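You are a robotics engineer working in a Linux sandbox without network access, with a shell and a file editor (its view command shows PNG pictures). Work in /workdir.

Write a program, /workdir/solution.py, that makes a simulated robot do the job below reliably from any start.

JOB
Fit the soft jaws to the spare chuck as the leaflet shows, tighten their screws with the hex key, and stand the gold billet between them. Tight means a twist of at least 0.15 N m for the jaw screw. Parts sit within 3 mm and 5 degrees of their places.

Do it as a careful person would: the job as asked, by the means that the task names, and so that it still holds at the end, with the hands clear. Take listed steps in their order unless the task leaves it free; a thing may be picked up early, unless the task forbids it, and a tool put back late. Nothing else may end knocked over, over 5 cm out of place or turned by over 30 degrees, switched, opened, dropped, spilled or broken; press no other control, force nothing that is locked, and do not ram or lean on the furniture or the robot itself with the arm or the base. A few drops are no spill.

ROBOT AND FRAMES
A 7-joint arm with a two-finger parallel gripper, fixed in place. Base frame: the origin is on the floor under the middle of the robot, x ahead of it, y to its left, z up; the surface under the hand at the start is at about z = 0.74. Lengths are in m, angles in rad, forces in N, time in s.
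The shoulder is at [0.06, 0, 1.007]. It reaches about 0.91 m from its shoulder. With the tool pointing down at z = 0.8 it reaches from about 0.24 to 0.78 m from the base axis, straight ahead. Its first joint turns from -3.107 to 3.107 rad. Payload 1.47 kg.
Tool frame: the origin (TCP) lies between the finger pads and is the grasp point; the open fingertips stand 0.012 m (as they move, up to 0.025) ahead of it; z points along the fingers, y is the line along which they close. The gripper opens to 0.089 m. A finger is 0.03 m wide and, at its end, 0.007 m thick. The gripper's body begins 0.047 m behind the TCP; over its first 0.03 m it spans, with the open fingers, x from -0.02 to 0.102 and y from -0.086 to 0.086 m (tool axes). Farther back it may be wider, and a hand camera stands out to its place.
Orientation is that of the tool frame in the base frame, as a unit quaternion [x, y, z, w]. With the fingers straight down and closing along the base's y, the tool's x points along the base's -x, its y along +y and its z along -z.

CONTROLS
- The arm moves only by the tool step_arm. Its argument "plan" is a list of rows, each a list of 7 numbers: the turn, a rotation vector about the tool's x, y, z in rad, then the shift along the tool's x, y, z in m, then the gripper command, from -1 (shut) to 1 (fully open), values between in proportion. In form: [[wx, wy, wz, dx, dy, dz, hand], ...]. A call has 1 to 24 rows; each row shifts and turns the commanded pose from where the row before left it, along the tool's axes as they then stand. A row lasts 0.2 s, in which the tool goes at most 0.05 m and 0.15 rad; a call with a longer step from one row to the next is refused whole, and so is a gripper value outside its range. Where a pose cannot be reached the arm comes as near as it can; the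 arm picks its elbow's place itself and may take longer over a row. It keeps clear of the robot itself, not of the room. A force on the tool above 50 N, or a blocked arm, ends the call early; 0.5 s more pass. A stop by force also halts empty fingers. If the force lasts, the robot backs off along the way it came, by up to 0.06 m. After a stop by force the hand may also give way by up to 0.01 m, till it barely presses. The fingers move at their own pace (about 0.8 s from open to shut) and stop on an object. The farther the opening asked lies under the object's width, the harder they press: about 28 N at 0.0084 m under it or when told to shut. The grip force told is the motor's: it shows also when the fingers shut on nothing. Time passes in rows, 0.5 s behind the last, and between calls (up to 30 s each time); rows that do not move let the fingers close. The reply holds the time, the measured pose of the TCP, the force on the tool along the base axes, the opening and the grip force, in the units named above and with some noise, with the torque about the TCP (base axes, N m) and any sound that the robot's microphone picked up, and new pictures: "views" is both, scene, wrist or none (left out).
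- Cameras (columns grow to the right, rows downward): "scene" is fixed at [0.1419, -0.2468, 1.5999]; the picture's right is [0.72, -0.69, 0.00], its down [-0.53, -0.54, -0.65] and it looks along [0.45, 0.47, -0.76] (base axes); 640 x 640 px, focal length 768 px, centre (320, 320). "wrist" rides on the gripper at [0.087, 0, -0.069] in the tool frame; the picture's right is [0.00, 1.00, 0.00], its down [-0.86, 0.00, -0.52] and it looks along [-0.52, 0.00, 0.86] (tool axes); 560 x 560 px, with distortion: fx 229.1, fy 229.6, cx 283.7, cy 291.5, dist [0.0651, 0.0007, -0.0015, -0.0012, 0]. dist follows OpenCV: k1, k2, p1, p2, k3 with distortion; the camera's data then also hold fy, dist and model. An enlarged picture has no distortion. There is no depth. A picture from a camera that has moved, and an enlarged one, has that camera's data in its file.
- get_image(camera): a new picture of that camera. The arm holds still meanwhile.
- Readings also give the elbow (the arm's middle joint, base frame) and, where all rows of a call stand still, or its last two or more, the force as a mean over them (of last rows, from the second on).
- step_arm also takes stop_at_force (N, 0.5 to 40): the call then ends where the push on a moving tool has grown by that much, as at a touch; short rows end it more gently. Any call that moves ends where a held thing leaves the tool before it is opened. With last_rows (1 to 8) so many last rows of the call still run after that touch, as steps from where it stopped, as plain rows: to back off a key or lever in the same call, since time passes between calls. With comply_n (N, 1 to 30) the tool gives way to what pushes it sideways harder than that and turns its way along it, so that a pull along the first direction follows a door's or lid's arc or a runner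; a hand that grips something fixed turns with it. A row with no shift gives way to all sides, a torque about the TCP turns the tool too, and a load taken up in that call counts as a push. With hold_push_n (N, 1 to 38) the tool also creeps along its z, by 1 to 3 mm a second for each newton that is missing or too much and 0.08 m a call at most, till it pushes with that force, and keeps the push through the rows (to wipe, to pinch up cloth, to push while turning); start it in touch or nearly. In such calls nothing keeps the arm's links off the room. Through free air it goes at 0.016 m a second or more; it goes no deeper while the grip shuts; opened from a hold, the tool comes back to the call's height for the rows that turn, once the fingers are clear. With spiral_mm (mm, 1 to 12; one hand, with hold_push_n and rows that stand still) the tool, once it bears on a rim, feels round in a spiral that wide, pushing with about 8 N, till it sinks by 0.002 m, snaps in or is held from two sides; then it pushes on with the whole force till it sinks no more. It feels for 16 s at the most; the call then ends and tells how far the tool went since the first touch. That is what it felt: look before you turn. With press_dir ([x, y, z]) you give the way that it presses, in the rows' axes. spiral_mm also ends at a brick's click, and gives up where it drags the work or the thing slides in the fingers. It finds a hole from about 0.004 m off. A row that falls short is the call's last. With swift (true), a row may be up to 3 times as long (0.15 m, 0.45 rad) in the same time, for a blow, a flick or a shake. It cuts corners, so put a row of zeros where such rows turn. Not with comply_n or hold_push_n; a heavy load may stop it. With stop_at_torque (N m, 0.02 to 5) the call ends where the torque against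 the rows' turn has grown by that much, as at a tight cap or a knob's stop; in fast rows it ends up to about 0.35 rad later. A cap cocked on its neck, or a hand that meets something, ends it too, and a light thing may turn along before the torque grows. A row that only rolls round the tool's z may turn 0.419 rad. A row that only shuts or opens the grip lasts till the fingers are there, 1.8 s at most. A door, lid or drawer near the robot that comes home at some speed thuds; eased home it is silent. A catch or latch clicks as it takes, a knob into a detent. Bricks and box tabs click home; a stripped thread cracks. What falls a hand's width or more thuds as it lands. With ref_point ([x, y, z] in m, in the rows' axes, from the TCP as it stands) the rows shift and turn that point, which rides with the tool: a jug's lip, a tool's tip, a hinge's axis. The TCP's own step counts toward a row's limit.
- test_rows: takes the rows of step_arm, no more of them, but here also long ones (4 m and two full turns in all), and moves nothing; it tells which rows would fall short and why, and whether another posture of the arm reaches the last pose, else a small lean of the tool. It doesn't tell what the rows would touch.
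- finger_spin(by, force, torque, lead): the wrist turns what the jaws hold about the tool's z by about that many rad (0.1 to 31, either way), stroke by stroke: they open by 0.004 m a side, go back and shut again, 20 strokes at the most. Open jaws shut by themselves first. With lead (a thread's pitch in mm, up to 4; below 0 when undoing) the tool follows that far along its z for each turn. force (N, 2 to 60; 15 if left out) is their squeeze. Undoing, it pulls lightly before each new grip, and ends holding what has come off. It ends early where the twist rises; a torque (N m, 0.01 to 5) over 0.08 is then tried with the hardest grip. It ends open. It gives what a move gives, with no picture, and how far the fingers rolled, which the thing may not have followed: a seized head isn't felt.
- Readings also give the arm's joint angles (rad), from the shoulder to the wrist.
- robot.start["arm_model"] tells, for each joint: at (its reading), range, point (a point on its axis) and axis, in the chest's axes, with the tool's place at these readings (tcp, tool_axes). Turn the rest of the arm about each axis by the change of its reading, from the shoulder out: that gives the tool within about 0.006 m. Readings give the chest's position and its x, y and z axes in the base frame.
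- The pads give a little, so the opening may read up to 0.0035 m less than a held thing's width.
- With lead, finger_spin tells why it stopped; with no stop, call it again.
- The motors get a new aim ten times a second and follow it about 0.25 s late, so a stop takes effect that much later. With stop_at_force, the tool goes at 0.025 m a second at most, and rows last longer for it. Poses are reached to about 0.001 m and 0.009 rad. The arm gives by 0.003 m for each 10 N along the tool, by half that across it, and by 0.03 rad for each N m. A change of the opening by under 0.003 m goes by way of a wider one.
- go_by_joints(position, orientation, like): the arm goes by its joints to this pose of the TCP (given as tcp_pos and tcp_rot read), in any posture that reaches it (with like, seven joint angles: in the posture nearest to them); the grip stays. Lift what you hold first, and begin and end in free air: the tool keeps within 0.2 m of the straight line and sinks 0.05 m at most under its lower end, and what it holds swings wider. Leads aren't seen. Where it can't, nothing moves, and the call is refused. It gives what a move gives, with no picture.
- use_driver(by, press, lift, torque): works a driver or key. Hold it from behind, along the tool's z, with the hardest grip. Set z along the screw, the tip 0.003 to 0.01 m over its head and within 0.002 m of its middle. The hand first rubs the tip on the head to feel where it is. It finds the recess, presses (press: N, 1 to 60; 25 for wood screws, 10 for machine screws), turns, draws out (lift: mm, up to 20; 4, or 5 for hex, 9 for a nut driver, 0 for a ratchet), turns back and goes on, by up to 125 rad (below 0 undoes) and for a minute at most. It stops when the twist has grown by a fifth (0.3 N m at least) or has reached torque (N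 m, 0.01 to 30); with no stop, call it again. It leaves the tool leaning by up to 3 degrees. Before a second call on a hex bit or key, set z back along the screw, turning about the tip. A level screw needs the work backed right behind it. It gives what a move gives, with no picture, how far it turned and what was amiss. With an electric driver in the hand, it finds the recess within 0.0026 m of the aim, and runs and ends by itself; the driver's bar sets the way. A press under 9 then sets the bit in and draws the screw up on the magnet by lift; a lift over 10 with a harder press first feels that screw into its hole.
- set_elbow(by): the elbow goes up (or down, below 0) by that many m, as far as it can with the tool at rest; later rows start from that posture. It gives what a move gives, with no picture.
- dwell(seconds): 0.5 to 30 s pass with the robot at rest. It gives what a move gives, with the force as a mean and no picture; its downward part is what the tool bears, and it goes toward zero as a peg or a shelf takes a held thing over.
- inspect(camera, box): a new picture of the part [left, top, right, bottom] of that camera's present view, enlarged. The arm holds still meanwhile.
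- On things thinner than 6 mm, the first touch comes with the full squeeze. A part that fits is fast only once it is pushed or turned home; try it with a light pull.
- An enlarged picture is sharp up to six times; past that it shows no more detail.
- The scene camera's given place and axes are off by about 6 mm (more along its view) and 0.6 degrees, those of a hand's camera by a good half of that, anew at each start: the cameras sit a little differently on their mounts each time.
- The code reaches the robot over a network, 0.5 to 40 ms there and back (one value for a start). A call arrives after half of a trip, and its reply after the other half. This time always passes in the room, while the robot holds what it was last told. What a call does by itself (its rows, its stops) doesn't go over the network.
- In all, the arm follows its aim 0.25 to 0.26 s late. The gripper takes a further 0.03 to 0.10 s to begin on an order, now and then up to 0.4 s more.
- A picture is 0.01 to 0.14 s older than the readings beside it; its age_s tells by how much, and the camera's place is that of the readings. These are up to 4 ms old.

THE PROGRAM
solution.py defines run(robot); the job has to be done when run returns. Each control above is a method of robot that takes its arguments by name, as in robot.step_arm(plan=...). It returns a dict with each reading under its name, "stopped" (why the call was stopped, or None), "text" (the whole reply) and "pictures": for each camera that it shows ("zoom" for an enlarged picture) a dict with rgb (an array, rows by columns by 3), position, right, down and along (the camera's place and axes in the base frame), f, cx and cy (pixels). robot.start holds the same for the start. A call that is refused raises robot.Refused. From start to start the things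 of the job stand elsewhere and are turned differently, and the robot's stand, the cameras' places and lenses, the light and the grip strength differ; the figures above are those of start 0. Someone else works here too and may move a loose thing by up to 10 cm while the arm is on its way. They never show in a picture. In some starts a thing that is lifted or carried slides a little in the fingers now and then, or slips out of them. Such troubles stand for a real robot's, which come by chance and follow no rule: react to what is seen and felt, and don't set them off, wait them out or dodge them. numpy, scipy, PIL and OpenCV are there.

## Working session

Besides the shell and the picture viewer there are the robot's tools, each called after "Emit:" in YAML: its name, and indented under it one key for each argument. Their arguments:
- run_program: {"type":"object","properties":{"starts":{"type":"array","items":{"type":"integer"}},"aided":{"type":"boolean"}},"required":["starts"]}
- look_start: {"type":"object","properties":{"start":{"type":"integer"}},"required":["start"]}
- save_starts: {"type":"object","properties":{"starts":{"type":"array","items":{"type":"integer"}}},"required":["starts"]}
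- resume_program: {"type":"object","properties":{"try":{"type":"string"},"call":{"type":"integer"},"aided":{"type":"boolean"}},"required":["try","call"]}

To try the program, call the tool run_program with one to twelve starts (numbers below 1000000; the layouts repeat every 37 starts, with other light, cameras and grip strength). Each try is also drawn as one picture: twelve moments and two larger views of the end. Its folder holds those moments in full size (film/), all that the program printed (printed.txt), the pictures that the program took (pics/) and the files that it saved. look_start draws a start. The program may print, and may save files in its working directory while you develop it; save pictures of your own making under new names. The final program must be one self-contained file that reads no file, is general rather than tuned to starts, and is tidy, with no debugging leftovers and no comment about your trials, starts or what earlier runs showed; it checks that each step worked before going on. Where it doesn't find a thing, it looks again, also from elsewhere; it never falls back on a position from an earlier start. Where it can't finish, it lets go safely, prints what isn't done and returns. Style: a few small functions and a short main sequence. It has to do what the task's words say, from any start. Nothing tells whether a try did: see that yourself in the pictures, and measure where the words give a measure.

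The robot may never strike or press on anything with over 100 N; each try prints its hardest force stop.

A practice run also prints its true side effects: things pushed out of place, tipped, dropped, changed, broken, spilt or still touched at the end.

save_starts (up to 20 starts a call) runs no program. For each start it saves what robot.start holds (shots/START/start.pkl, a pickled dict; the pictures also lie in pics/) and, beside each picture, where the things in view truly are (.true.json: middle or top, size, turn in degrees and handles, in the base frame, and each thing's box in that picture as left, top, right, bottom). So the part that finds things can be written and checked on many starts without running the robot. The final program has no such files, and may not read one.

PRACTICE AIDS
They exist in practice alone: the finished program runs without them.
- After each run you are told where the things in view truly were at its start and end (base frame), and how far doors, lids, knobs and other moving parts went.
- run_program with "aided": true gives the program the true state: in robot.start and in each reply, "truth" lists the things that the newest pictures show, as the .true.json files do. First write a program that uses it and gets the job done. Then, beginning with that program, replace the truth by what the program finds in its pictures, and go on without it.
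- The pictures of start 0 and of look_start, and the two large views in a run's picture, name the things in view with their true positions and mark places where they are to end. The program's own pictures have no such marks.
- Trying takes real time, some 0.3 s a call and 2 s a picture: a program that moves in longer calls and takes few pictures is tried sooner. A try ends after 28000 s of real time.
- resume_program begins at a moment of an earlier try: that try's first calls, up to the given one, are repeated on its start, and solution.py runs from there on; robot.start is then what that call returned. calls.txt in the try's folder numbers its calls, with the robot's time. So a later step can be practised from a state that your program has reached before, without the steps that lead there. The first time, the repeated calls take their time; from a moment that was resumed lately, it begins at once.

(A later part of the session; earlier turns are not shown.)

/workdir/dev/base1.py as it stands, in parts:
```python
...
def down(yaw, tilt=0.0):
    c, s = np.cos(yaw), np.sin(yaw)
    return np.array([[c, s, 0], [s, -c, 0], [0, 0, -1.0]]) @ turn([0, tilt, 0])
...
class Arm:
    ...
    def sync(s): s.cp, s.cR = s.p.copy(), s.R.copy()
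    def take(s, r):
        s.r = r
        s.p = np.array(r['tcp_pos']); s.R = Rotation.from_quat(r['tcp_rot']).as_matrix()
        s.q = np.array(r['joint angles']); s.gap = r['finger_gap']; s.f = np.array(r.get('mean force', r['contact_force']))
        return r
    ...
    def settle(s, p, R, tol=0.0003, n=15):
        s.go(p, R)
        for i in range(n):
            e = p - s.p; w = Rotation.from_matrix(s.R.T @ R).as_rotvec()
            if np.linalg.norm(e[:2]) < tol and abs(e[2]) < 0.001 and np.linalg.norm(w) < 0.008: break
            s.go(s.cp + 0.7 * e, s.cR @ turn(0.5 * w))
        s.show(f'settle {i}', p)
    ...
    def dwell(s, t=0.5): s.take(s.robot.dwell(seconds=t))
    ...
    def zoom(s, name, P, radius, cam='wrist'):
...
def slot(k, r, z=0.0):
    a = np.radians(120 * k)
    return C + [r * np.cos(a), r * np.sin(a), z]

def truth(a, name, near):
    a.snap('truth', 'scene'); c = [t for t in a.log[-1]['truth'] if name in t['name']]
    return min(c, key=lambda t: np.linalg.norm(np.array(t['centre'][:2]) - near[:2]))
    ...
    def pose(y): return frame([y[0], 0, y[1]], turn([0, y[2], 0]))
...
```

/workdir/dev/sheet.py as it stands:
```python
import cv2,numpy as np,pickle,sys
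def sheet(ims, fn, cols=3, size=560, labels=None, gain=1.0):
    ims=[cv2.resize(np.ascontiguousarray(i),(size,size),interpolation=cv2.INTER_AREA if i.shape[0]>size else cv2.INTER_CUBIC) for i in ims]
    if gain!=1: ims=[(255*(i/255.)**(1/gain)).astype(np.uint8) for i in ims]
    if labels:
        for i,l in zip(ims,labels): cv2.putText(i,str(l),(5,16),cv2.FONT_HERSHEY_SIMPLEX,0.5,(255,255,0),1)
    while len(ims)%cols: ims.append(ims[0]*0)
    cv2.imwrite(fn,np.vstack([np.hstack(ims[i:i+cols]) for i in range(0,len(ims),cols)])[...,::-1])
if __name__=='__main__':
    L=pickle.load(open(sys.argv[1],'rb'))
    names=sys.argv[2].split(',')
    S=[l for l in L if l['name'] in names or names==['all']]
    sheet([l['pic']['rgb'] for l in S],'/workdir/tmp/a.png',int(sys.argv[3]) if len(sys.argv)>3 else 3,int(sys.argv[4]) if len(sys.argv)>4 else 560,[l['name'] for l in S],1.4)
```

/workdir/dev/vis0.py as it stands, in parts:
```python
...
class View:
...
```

View /workdir/tmp/a.png

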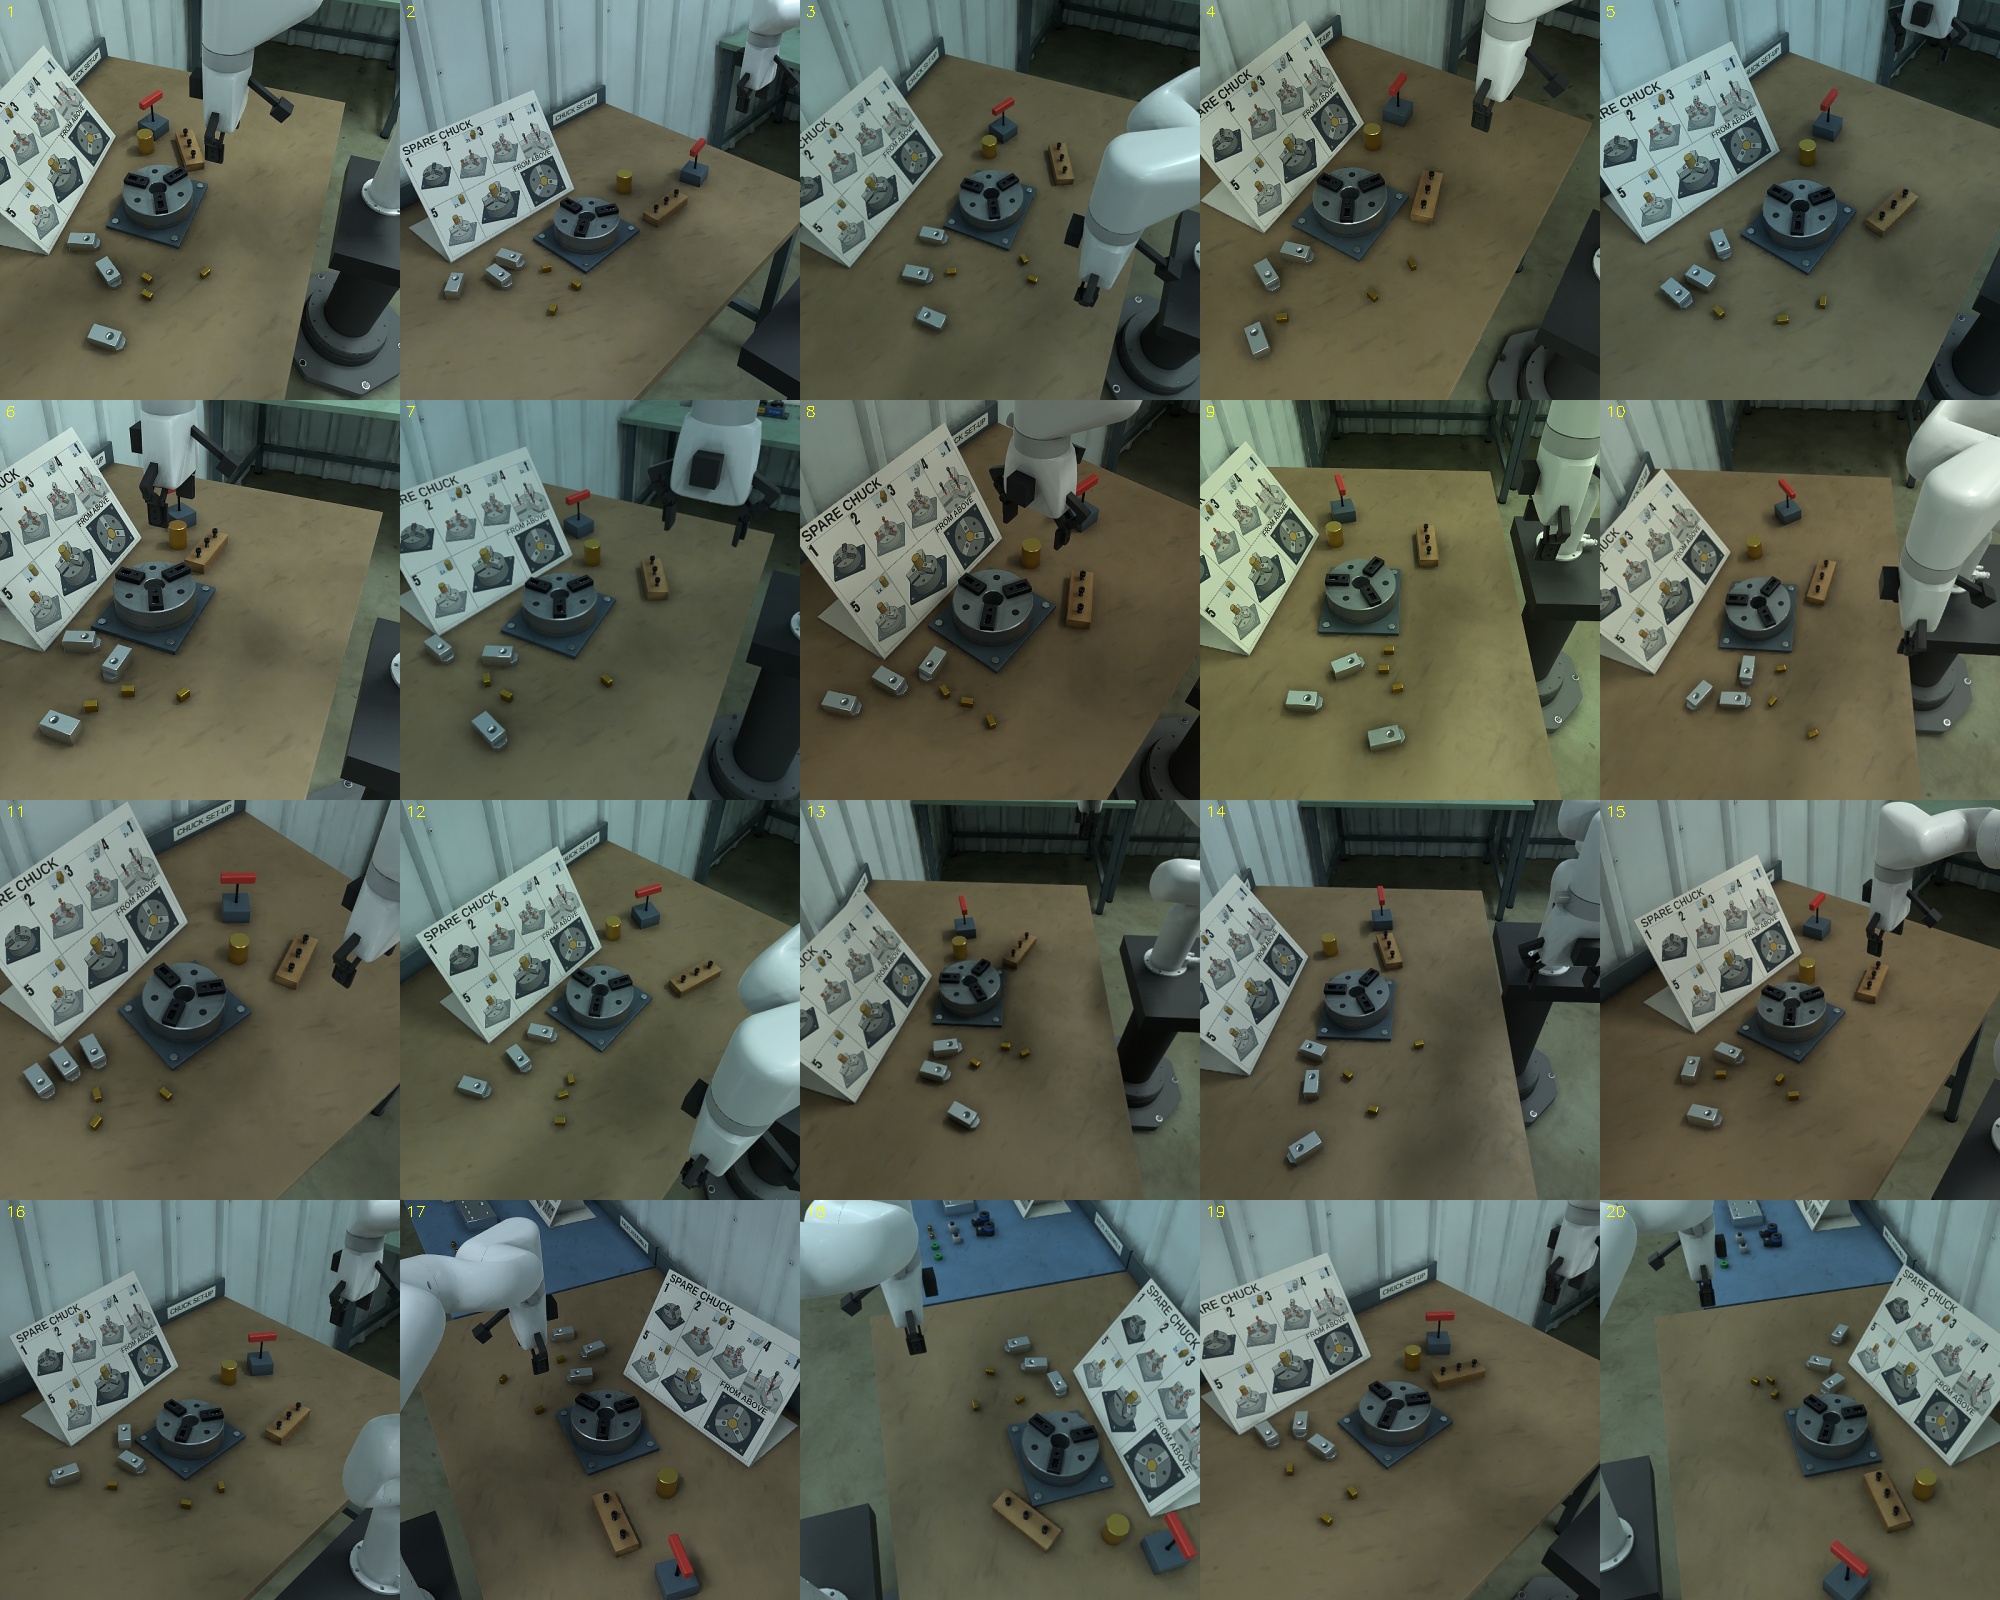

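View /workdir/tmp/b.png

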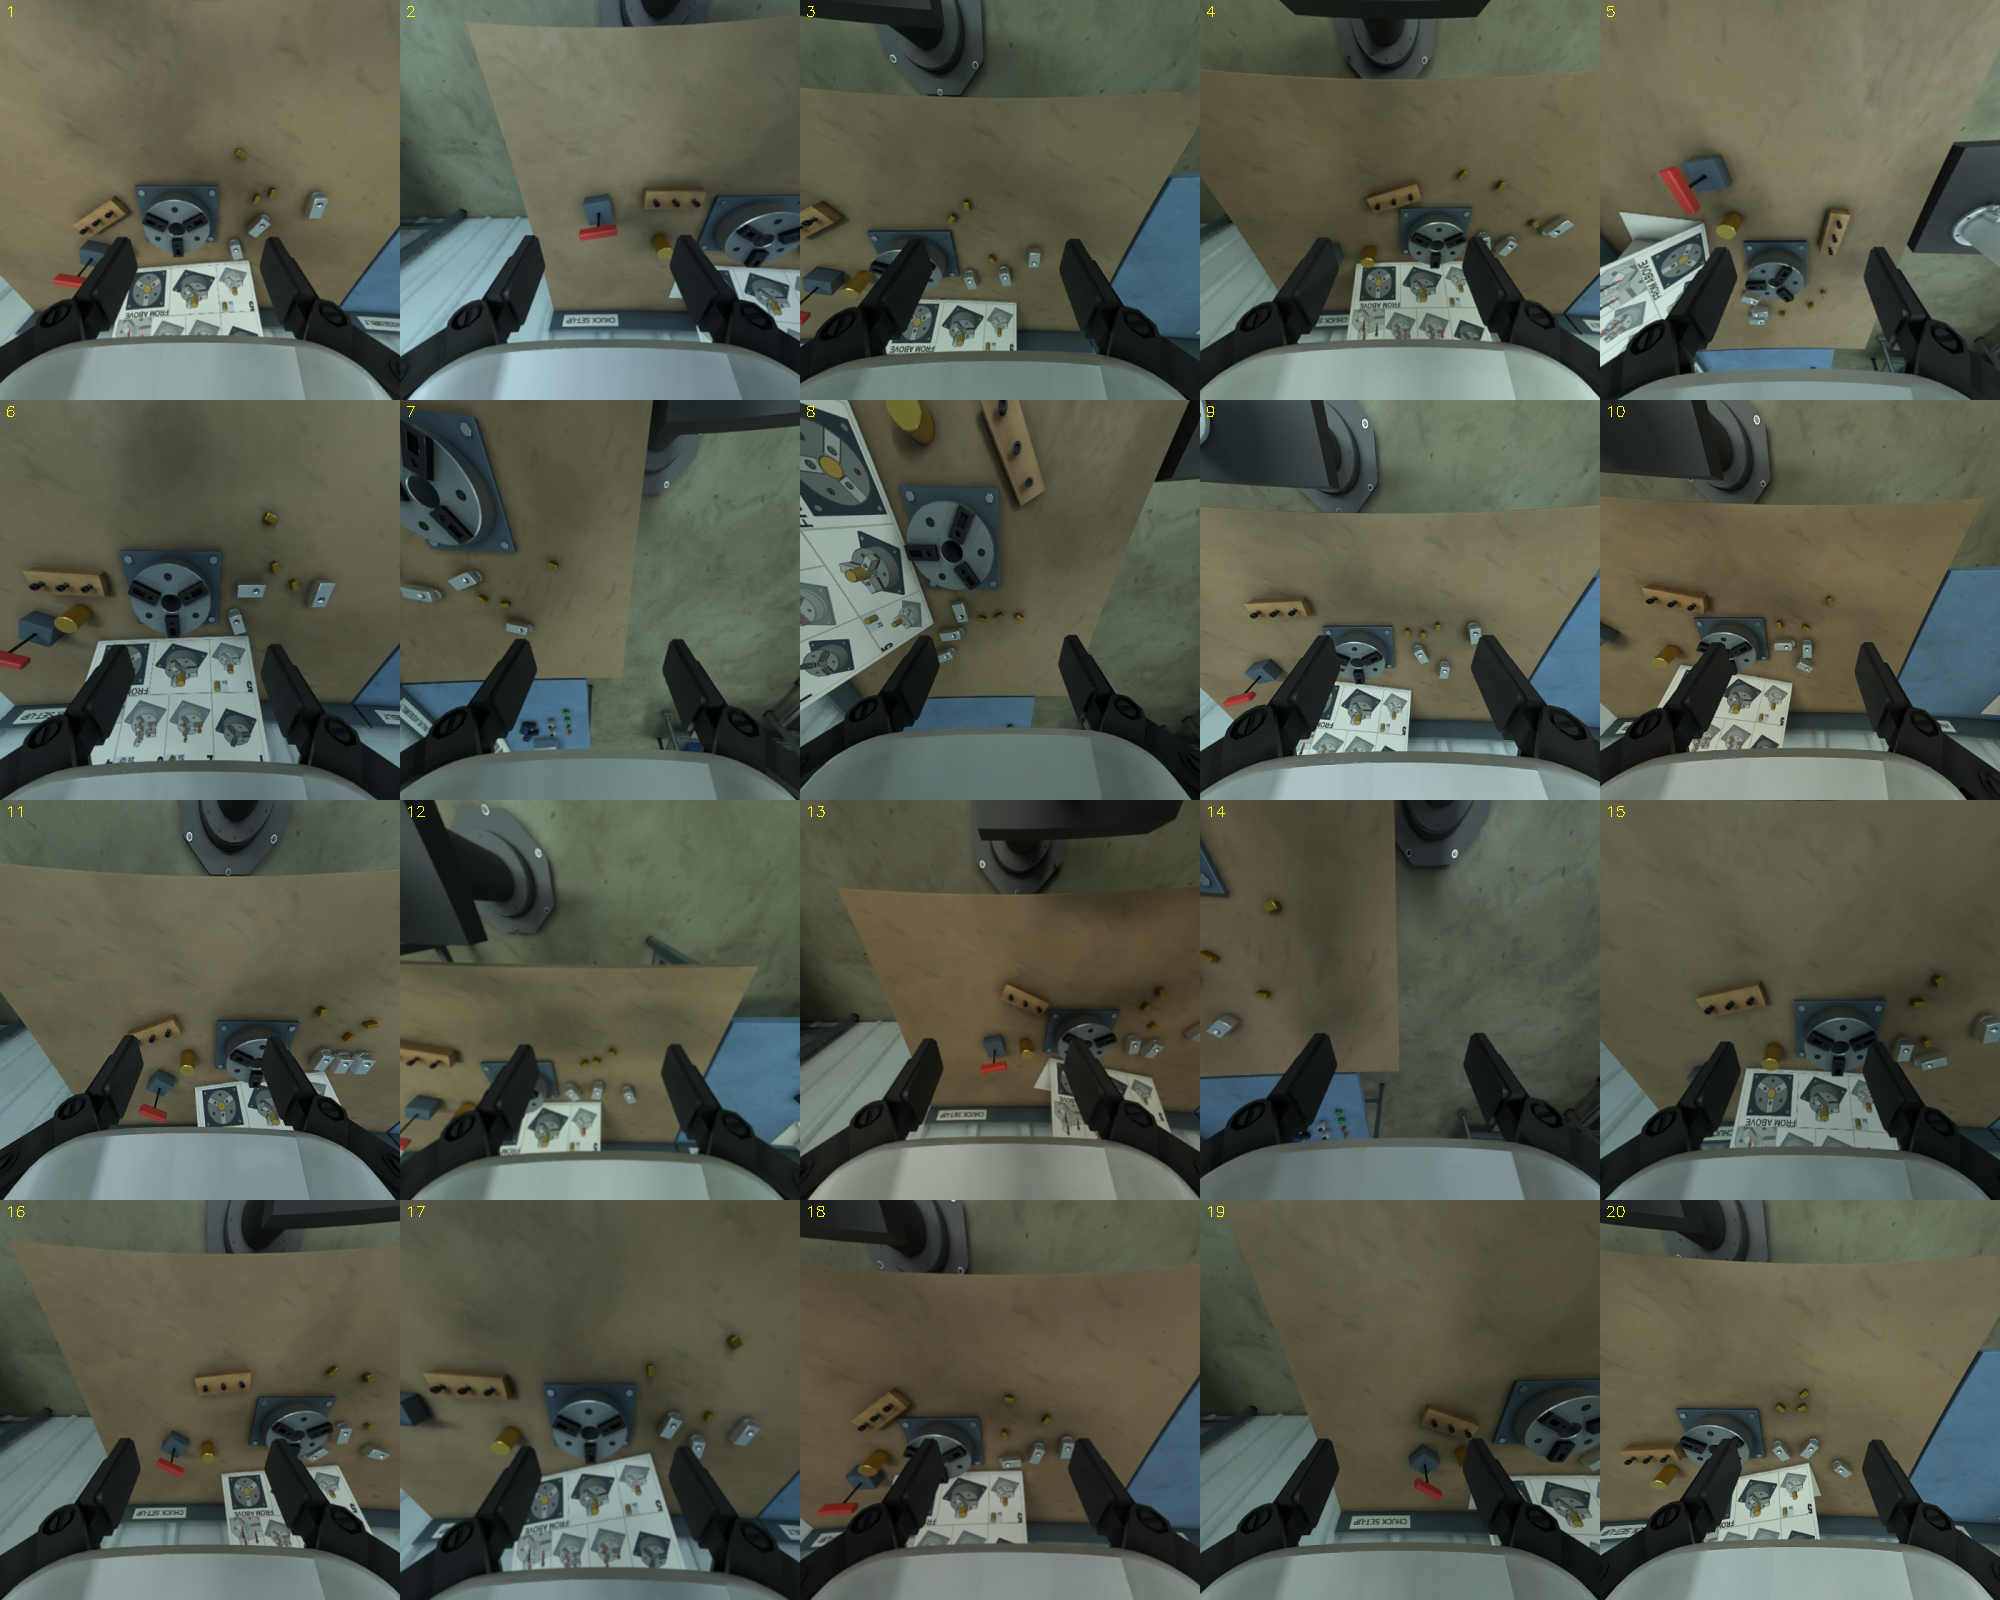

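```bash
cd /workdir && python3 - <<'E'
import pickle,sys
sys.path.insert(0,'dev')
from sheet import sheet
L=pickle.load(open('runs/007_start0/log.pkl','rb'))
print([l['name'] for l in L])
S=[l for l in L if l['name'] in 'c0 c3 c7 c12 c18 m0 jaw0 jaw1 key0 screw0 billet hex'.split()]
sheet([l['pic']['rgb'] for l in S],'tmp/a.png',4,480,[l['name'] for l in S],1.3)
for r in ('012','013'):
    L=pickle.load(open(f'runs/{r}_start0/log.pkl','rb')); print(r,[l['name'] for l in L])
L=pickle.load(open('runs/012_start0/log.pkl','rb'))+pickle.load(open('runs/013_start0/log.pkl','rb'))
S=[l for l in L if l['name']!='truth'][:20]
sheet([l['pic']['rgb'] for l in S],'tmp/b.png',5,400,[l['name'] for l in S],1.3)
E
```

```text
['c0', 'c1', 'c2', 'c3', 'c4', 'c5', 'c6', 'c7', 'c8', 'c9', 'c10', 'c11', 'c12', 'c13', 'c14', 'c15', 'c16', 'c17', 'c18', 'c19', 'c20', 'c21', 'c22', 'm0', 'm1', 'jaw0', 'jaw1', 'jaw2', 'key0', 'screw0', 'billet', 'hex']
012 ['done', 'before', 'shut', 'over', 'in', 'truth', 'in', 'truth', 'in', 'truth']
013 ['before', 'hand', 'hand', 'hand', 'hand', 'truth', 'hand', 'truth']
```

View /workdir/tmp/a.png

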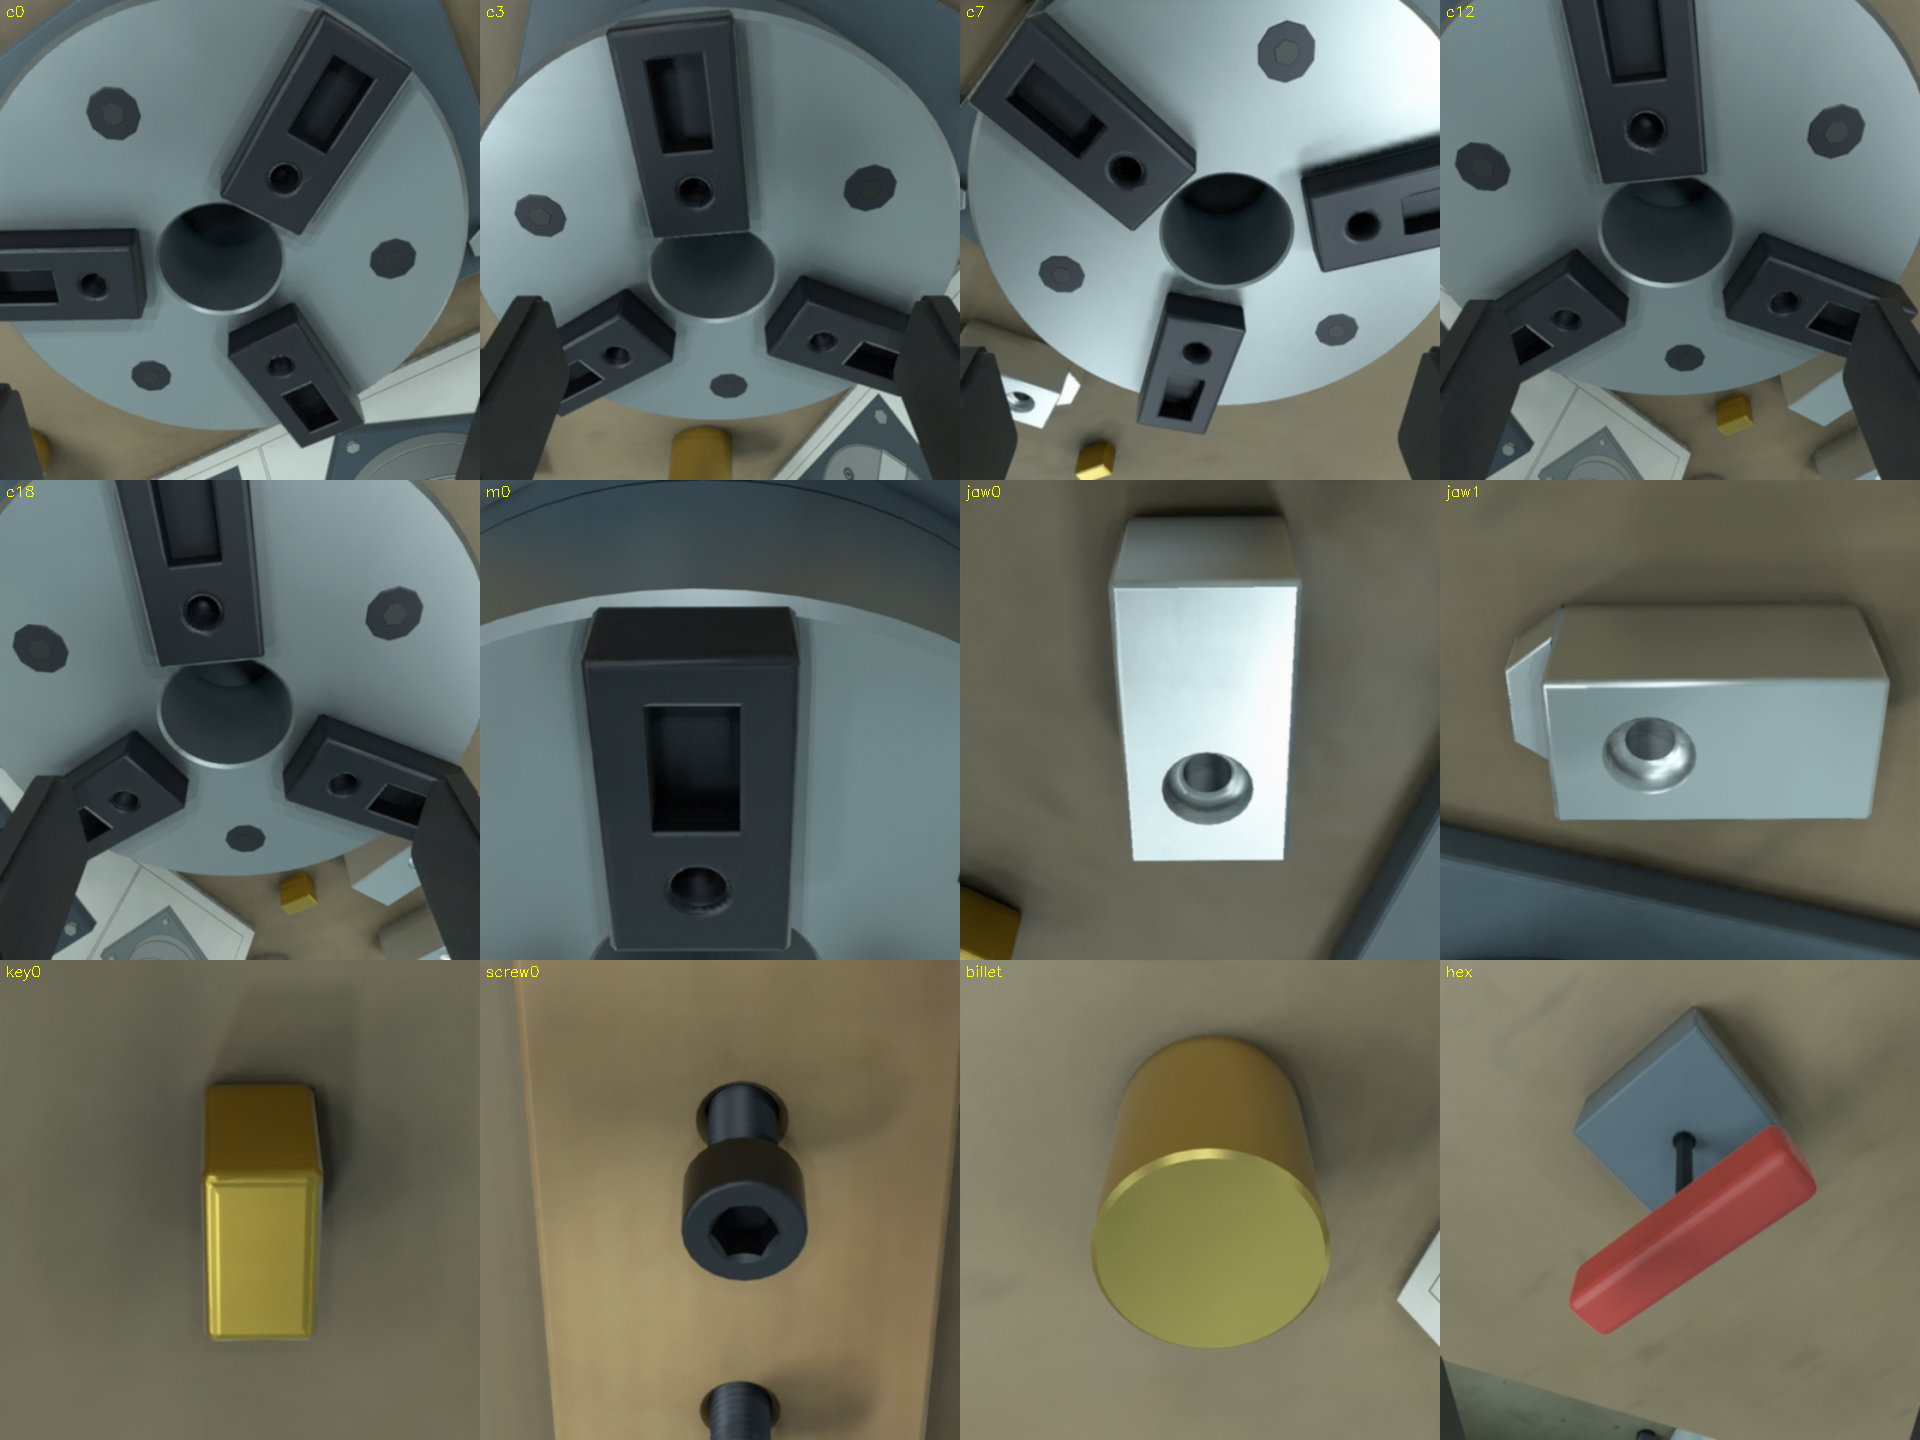

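View /workdir/tmp/b.png

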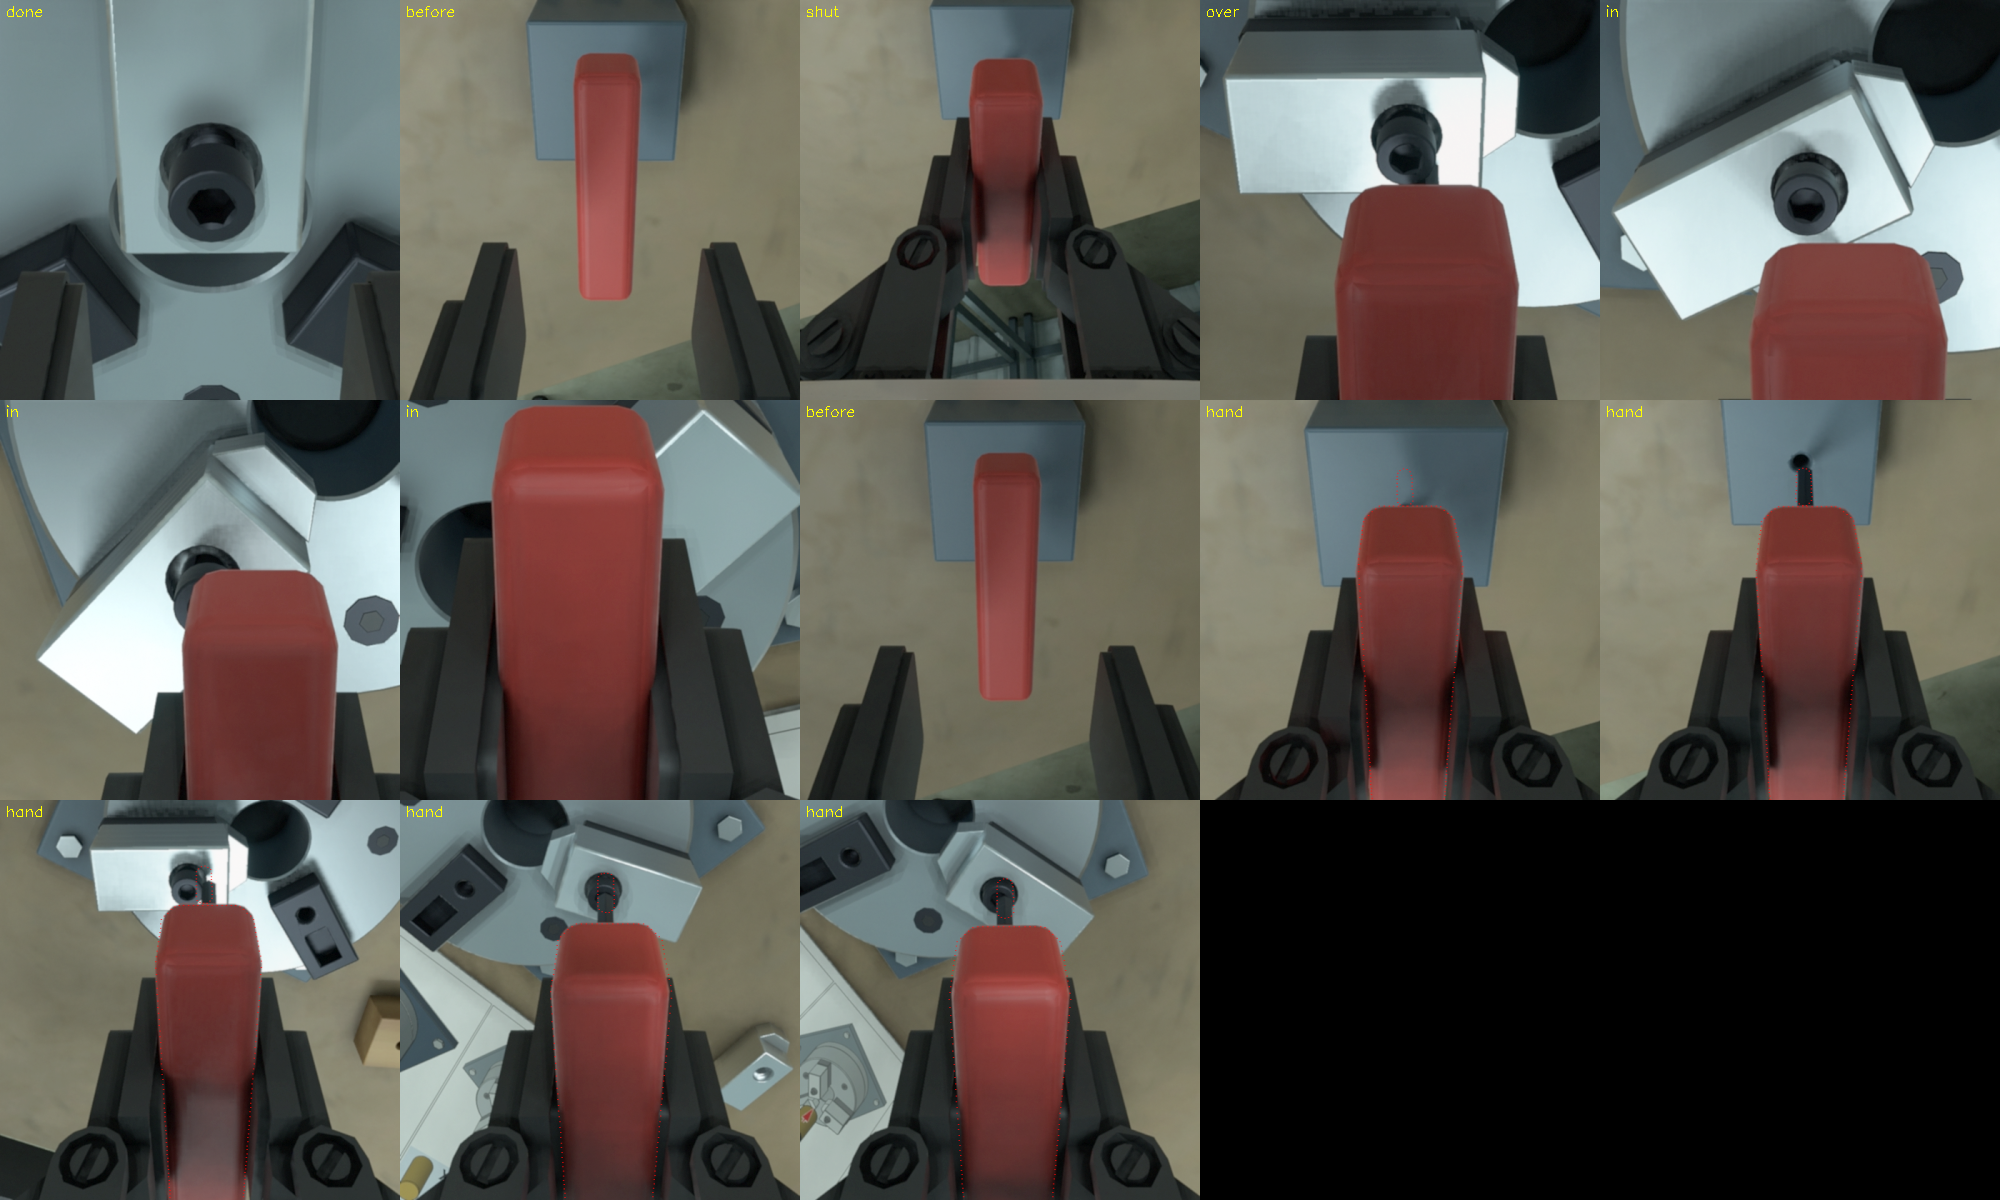

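```bash
cd /workdir/dev && cat exp.py; tail -n 12 ../runs/013_start0/printed.txt | cut -c1-400; tail -n 5 ../runs/013_start0/calls.txt | cut -c1-200; cat > t.py <<'E'
exec(open('vis0.py').read())
import pickle, json, glob
s=pickle.load(open('../shots/0/start.pkl','rb')); v=View(s['pictures']['scene'])
def ray(u,w,z):
    d=v.pose[:3,:3]@[(u-320)/v.focal[0],(w-320)/v.focal[0],1]; return v.pose[:3,3]+d*(z-v.pose[2,3])/d[2]
for p in [(405,66,1.005),(323,257,0.74),(558,402,.74),(630,345,.74),(366,340,.806)]: print(p,ray(*p).round(3))
names={}
for f in glob.glob('../shots/*/pics/*.true.json'):
    for t in json.load(open(f))['things']: names.setdefault(t['name'],[]).append(t)
for k,x in names.items(): print(k,len(x),x[0])
E
python3 t.py
```

```text
def run(robot):
    a = Arm(robot)
    H = np.array([0.713, -0.227, 0.85])
    a.travel(H + [0, 0, 0.10], down(0), 0.97)
    for k, yaw in enumerate([-27, 30, 63, 153]):
        R = down(np.radians(yaw))
        a.go(H + [0, 0, 0.09] + 0.02 * R[:, 0], R); a.dwell(); a.zoom(f'geo{k}', H - [0, 0, 0.02], 0.065)
    def look(n):
        a.dwell(); a.zoom(n, a.p + a.R @ [0.005, 0, 0.008], 0.055); a.show(n)
    held = pick_hex(a); print(held * 1000)
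    look('lift')
    a.go([*a.cp[:2], 1.01]); look('up')
    for step in (0.02, 0.045):
        a.go([0.5, -0.2, 1.01], step=step); look('xy')
        a.go([0.5, 0.0, 1.01], step=step); look('xy')
        a.go(a.cp, down(np.radians(0))); look('yaw')
        a.go([0.6, -0.2, 0.98], down(np.radians(60)), step=step); look('all')
    a.dwell(10); look('wait')
    a.go([0.45, 0.1, 1.0], down(np.radians(30))); look('all')
    a.zoom('scene', a.p + [0, 0, -0.05], 0.08, 'scene')
[  0.61   0.   109.4 ]
hex in hand [-0.74  6.89 -5.96] 0.602150559425354 tip [ -1.37   0.   112.39]
hex in hand [-0.14  7.   -0.86] 0.6529552936553955 tip [ -0.23   0.   112.5 ]
settle 6 p [-0.1 -0.5 -0. ] f [-0.4  0.2 -0.5] gap 0.0174  
driver p [ -2.4  -1.8 -10.3] f [-0.2 -0.2 -0.3] gap 0.0174  {'turned': 9.669}
57.0 [-0.07  0.01  2.81] [ 0.61  0.48 -0.33  1.42  0.13  1.31  2.56]
hex in hand [ 2.9  -3.57 -3.93] 0.6083695888519287 tip [  2.49   0.   101.93]
{'name': 'jaw screw', 'centre': [0.62, 0.205, 0.838], 'size': [0.013, 0.013, 0.043], 'yaw': -7.0, 'tilt': 0, 'foot_top_z': [0.816, 0.859]}
driver p [ -2.4  -0.6 -14.5] f [ 0.4  0.1 -0.5] gap 0.0174  {'turned': 19.024}
56.0 [-0.08  0.02  2.54] [ 0.55  0.48 -0.25  1.42  0.08  1.3   2.32]
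hex in hand [  2.42  -4.4  -19.28] 0.5434415936470032 tip [  0.39   0.   101.08]
{'name': 'jaw screw', 'centre': [0.62, 0.205, 0.834], 'size': [0.013, 0.013, 0.043], 'yaw': 10.0, 'tilt': 0, 'foot_top_z': [0.812, 0.855]}
351 462.9 s use_driver
352 463.9 s dwell
353 463.9 s inspect
354 464.1 s get_image
355 465.2 s dwell
(405, 66, 1.005) [0.921 0.384 1.005]
(323, 257, 0.74) [0.754 0.38  0.74 ]
(558, 402, 0.74) [ 0.788 -0.042  0.74 ]
(630, 345, 0.74) [ 0.946 -0.057  0.74 ]
(366, 340, 0.806) [0.638 0.178 0.806]
brass drive key 222 {'name': 'brass drive key', 'centre': [0.504, 0.186, 0.749], 'size': [0.022, 0.012, 0.018], 'yaw': -40.0, 'tilt': 0, 'foot_top_z': [0.74, 0.758], 'box': [205, 298, 219, 313]}
soft jaw 222 {'name': 'soft jaw', 'centre': [0.735, 0.214, 0.755], 'size': [0.067, 0.03, 0.03], 'yaw': 10.0, 'tilt': 0, 'foot_top_z': [0.74, 0.77], 'box': [229, 374, 250, 406]}
anodized setting billet 74 {'name': 'anodized setting billet', 'centre': [0.726, -0.112, 0.77], 'size': [0.044, 0.044, 0.06], 'yaw': 40.0, 'tilt': 0, 'foot_top_z': [0.74, 0.8], 'box': [55, 378, 104, 418]}
jaw screw 222 {'name': 'jaw screw', 'centre': [0.494, -0.105, 0.767], 'size': [0.013, 0.013, 0.043], 'yaw': -62.0, 'tilt': 0, 'foot_top_z': [0.746, 0.789], 'box': [1, 303, 25, 317]}
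screw rack 42 {'name': 'screw rack', 'centre': [0.499, -0.374, 0.754], 'size': [0.14, 0.05, 0.028], 'yaw': -89.0, 'tilt': 0, 'foot_top_z': [0.74, 0.768], 'box': [171, 243, 250, 274]}
red-handled hex key 20 {'name': 'red-handled hex key', 'centre': [0.575, -0.537, 0.804], 'size': [0.08, 0.018, 0.116], 'yaw': -110.0, 'tilt': 0, 'foot_top_z': [0.746, 0.862], 'box': [79, 296, 138, 333]}
key holder 14 {'name': 'key holder', 'centre': [0.593, -0.139, 0.76], 'size': [0.064, 0.064, 0.04], 'yaw': -93.0, 'tilt': 0, 'foot_top_z': [0.74, 0.78], 'box': [240, 278, 272, 313]}
leaflet 4 {'name': 'leaflet', 'centre': [0.284, -0.754, 0.873], 'size': [0.42, 0.193, 0.265], 'yaw': -177.0, 'tilt': 0, 'foot_top_z': [0.74, 1.005], 'box': [-34, -27, 185, 444]}
```

```bash
cd /workdir/dev && cat > exp.py <<'E'
def run(robot):
    a = Arm(robot)
    S = slot(1, 0.04); top = 0.855
    print(robot.test_rows(plan=[[0,0,0,0,0,-0.05,-1],[0,0,0,0.5,0.5,0,-1]]))
    for k in range(3):
        tipw = np.array([S[0], S[1], a.p[2] + 0.102 * a.R[2, 2]])
        held = a.R.T @ (tipw - a.p); print('tip in hand', held * 1000, 'tip z', tipw[2], 'lean', np.degrees(np.arccos(-a.R[2, 2])))
        R = down(np.arctan2(a.R[1, 0], a.R[0, 0]))
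        a.settle(np.array([S[0], S[1], top + 0.006]) - R @ held, R, 0.0005)
        a.dwell(); a.zoom('aim', S + [0, 0, 0.035], 0.03)
        t = a.r['t']
        r = a.take(robot.use_driver(by=60, press=10, lift=5, torque=0.4)); a.sync()
        print(r['text'][-420:], r['t'] - t)
        a.dwell(); a.zoom('after', S + [0, 0, 0.035], 0.03)
        tr = truth(a, 'screw', S); print(tr, truth(a, 'soft jaw', S)); top = tr['foot_top_z'][1]
E
cat vis0.py base1.py exp.py > ../solution.py
```

```text
(no output)
```

Emit:
resume_program:
  try: "013_start0"
  call: 355
  aided: true

```text
start 0: the program ran to its end; ended at 660 s after 51 calls; force stops 0; side effects: jaw key is still touched; picture: runs/015_start0/film.png
truly, at the start (base frame, m): brass drive key middle [0.555, 0.365, 0.749], turned -109.0 degrees; soft jaw middle [0.635, 0.329, 0.755], turned 17.0 degrees; brass drive key middle [0.461, 0.37, 0.749], turned -32.0 degrees; soft jaw middle [0.806, 0.417, 0.755], turned -2.0 degrees; brass drive key middle [0.713, 0.339, 0.749], turned -1.0 degrees; soft jaw middle [0.661, 0.432, 0.755], turned 13.0 degrees; anodized setting billet middle [0.716, -0.028, 0.77], turned -66.0 degrees; jaw screw middle [0.545, -0.023, 0.767], turned -67.0 degrees; jaw screw middle [0.564, -0.065, 0.767], turned -67.0 degrees; jaw screw middle [0.582, -0.107, 0.767], turned -67.0 degrees
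truly, at the end (base frame, m): soft jaw middle [0.617, 0.211, 0.835], turned 121.0 degrees; brass drive key middle [0.461, 0.37, 0.749], turned -32.0 degrees; brass drive key middle [0.713, 0.339, 0.749], turned -1.0 degrees; soft jaw middle [0.661, 0.432, 0.755], turned 13.0 degrees; anodized setting billet middle [0.716, -0.028, 0.77], turned -66.0 degrees; jaw screw middle [0.62, 0.205, 0.84], turned -144.0 degrees; jaw screw middle [0.563, -0.065, 0.767], turned -66.0 degrees; jaw screw middle [0.581, -0.107, 0.767], turned -66.0 degrees; red-handled hex key middle [0.609, 0.213, 0.908], turned -108.0 degrees; leaflet middle [0.87, 0.16, 0.873], turned -88.0 degrees; screw rack middle [0.563, -0.065, 0.754], turned -66.0 degrees
213375851
settle 5 p [-0.4 -0.1  0.5] f [0.2 0.3 0.1] gap 0.0176  
[0.935, 0.353, 0.039, -0.009]
contact_force: [-1.3, -0.2, 4.8]
mean force: [-1.4, -0.58, 4.74]
moment: [-0.05, 0.14, -0.03]
finger_gap: 0.0178
grip_force: 27.6
joint angles: [0.215, 0.332, 0.164, 1.656, -0.04, 1.08, -0.337]
elbow: [0.1984, 0.0397, 1.268]
chest position: [-0.0002, -0.0, 1.007]
chest axes: [[1.0, 0.0, 0.0001], [0.0, 1.0, 0.0001], [-0.0001, -0.0001, 1.0]]
turned: 0.0
stopped: the bit has found no recess 43.89999999999998
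{'name': 'jaw screw', 'centre': [0.62, 0.205, 0.84], 'size': [0.013, 0.013, 0.043], 'yaw': -144.0, 'tilt': 0, 'foot_top_z': [0.818, 0.861]} {'name': 'soft jaw', 'centre': [0.617, 0.211, 0.835], 'size': [0.067, 0.03, 0.03], 'yaw': 121.0, 'tilt': 0, 'foot_top_z': [0.82, 0.85]}
tip in hand [  0.79  10.01 102.17] tip z 0.8599266655738098 lean 4.5867514041996165
settle 13 p [ 0.1 -0.3 -0.7] f [ 0.1  0.6 -0.5] gap 0.0178  
15]
tcp_rot: [0.998, -0.033, 0.044, 0.004]
contact_force: [0.1, -0.2, 1.1]
mean force: [-0.08, -0.13, 3.3]
moment: [-0.01, 0.02, -0.02]
finger_gap: 0.0178
grip_force: 28.1
joint angles: [0.326, 0.328, 0.066, 1.655, -0.075, 1.084, 0.487]
elbow: [0.1955, 0.0472, 1.2675]
chest position: [-0.0001, -0.0, 1.007]
chest axes: [[1.0, 0.0, 0.0], [0.0, 1.0, 0.0], [0.0, 0.0, 1.0]]
turned: 0.0
stopped: the bit has found no recess 62.89999999999998
{'name': 'jaw screw', 'centre': [0.62, 0.205, 0.84], 'size': [0.013, 0.013, 0.043], 'yaw': -144.0, 'tilt': 0, 'foot_top_z': [0.818, 0.861]} {'name': 'soft jaw', 'centre': [0.617, 0.211, 0.835], 'size': [0.067, 0.03, 0.03], 'yaw': 121.0, 'tilt': 0, 'foot_top_z': [0.82, 0.85]}
tip in hand [  6.3    3.84 102.58] tip z 0.8598985886521628 lean 5.066890704141601
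settle 8 p [ 0.1 -0.4  0.2] f [ 0.2  0.4 -1.5] gap 0.0178  
cp_rot: [0.809, 0.586, 0.037, -0.019]
contact_force: [-0.6, 0.0, 5.3]
mean force: [-0.83, 0.08, 4.27]
moment: [0.03, 0.1, 0.01]
finger_gap: 0.0178
grip_force: 27.6
joint angles: [0.134, 0.358, 0.257, 1.607, -0.038, 1.126, -0.866]
elbow: [0.2068, 0.0325, 1.2615]
chest position: [-0.0002, -0.0, 1.007]
chest axes: [[1.0, 0.0, 0.0001], [0.0, 1.0, 0.0], [-0.0001, 0.0, 1.0]]
turned: 0.0
stopped: the bit has found no recess 48.80000000000007
{'name': 'jaw screw', 'centre': [0.62, 0.205, 0.84], 'size': [0.013, 0.013, 0.043], 'yaw': -144.0, 'tilt': 0, 'foot_top_z': [0.818, 0.861]} {'name': 'soft jaw', 'centre': [0.617, 0.211, 0.835], 'size': [0.067, 0.03, 0.03], 'yaw': 121.0, 'tilt': 0, 'foot_top_z': [0.82, 0.85]}
```

```bash
cd /workdir && head -c 1500 runs/015_start0/printed.txt; echo; grep -n "use_driver" runs/015_start0/calls.txt runs/013_start0/calls.txt; sed -n '300,312p;345,360p' runs/015_start0/calls.txt; python3 dev/sheet.py runs/015_start0/log.pkl aim,after 3 500
```

```text
{'stopped': None, 'text': 'would fall short: row 2 (row 2: the arm is stretched; short by 0.594 m and 0.0 rad; no clear posture reaches the last pose from here)', 'would fall short': 'row 2 (row 2: the arm is stretched; short by 0.594 m and 0.0 rad; no clear posture reaches the last pose from here)', 'truth': [{'name': 'soft jaw', 'centre': [0.617, 0.211, 0.835], 'size': [0.067, 0.03, 0.03], 'yaw': 121.0, 'tilt': 0, 'foot_top_z': [0.82, 0.85]}, {'name': 'brass drive key', 'centre': [0.713, 0.339, 0.749], 'size': [0.022, 0.012, 0.018], 'yaw': -1.0, 'tilt': 0, 'foot_top_z': [0.74, 0.758]}, {'name': 'anodized setting billet', 'centre': [0.716, -0.028, 0.77], 'size': [0.044, 0.044, 0.06], 'yaw': -66.0, 'tilt': 0, 'foot_top_z': [0.74, 0.8]}, {'name':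 'jaw screw', 'centre': [0.62, 0.205, 0.84], 'size': [0.013, 0.013, 0.043], 'yaw': -144.0, 'tilt': 0, 'foot_top_z': [0.818, 0.861]}, {'name': 'jaw screw', 'centre': [0.563, -0.065, 0.767], 'size': [0.013, 0.013, 0.043], 'yaw': -66.0, 'tilt': 0, 'foot_top_z': [0.746, 0.789]}, {'name': 'jaw screw', 'centre': [0.581, -0.107, 0.767], 'size': [0.013, 0.013, 0.043], 'yaw': -66.0, 'tilt': 0, 'foot_top_z': [0.746, 0.789]}, {'name': 'leaflet', 'centre': [0.87, 0.16, 0.873], 'size': [0.42, 0.193, 0.265], 'yaw': -88.0, 'tilt': 0, 'foot_top_z': [0.74, 1.005]}, {'name': 'screw rack', 'centre': [0.563, -0.065, 0.754], 'size': [0.14, 0.05, 0.028], 'yaw': -66.0, 'tilt': 0, 'foot_top_z': [0.74, 0.768]}], 'pictures': {}}
tip in hand [ -3.39  13.24 101.9
runs/015_start0/calls.txt:347:347 409.9 s use_driver
runs/015_start0/calls.txt:351:351 474.0 s use_driver
runs/015_start0/calls.txt:365:365 526.0 s use_driver
runs/015_start0/calls.txt:386:386 601.5 s use_driver
runs/015_start0/calls.txt:402:402 659.2 s use_driver
runs/013_start0/calls.txt:347:347 405.9 s use_driver
runs/013_start0/calls.txt:351:351 462.9 s use_driver
300 304.9 s dwell
301 305.9 s step_arm
302 307.4 s step_arm
303 308.4 s dwell
304 310.1 s step_arm
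305 310.8 s step_arm
306 314.1 s step_arm
307 315.6 s step_arm
308 316.6 s dwell
309 316.7 s inspect
310 318.5 s step_arm
311 319.4 s step_arm
312 320.1 s step_arm
345 347.9 s step_arm
346 348.9 s dwell
347 409.9 s use_driver
348 410.9 s dwell
349 410.9 s inspect
350 411.1 s get_image
351 474.0 s use_driver
352 475.0 s dwell
353 475.1 s inspect
354 475.2 s get_image
355 476.3 s dwell
356 476.3 s test_rows
357 477.2 s step_arm
358 478.0 s step_arm
359 478.9 s step_arm
360 479.6 s step_arm
```

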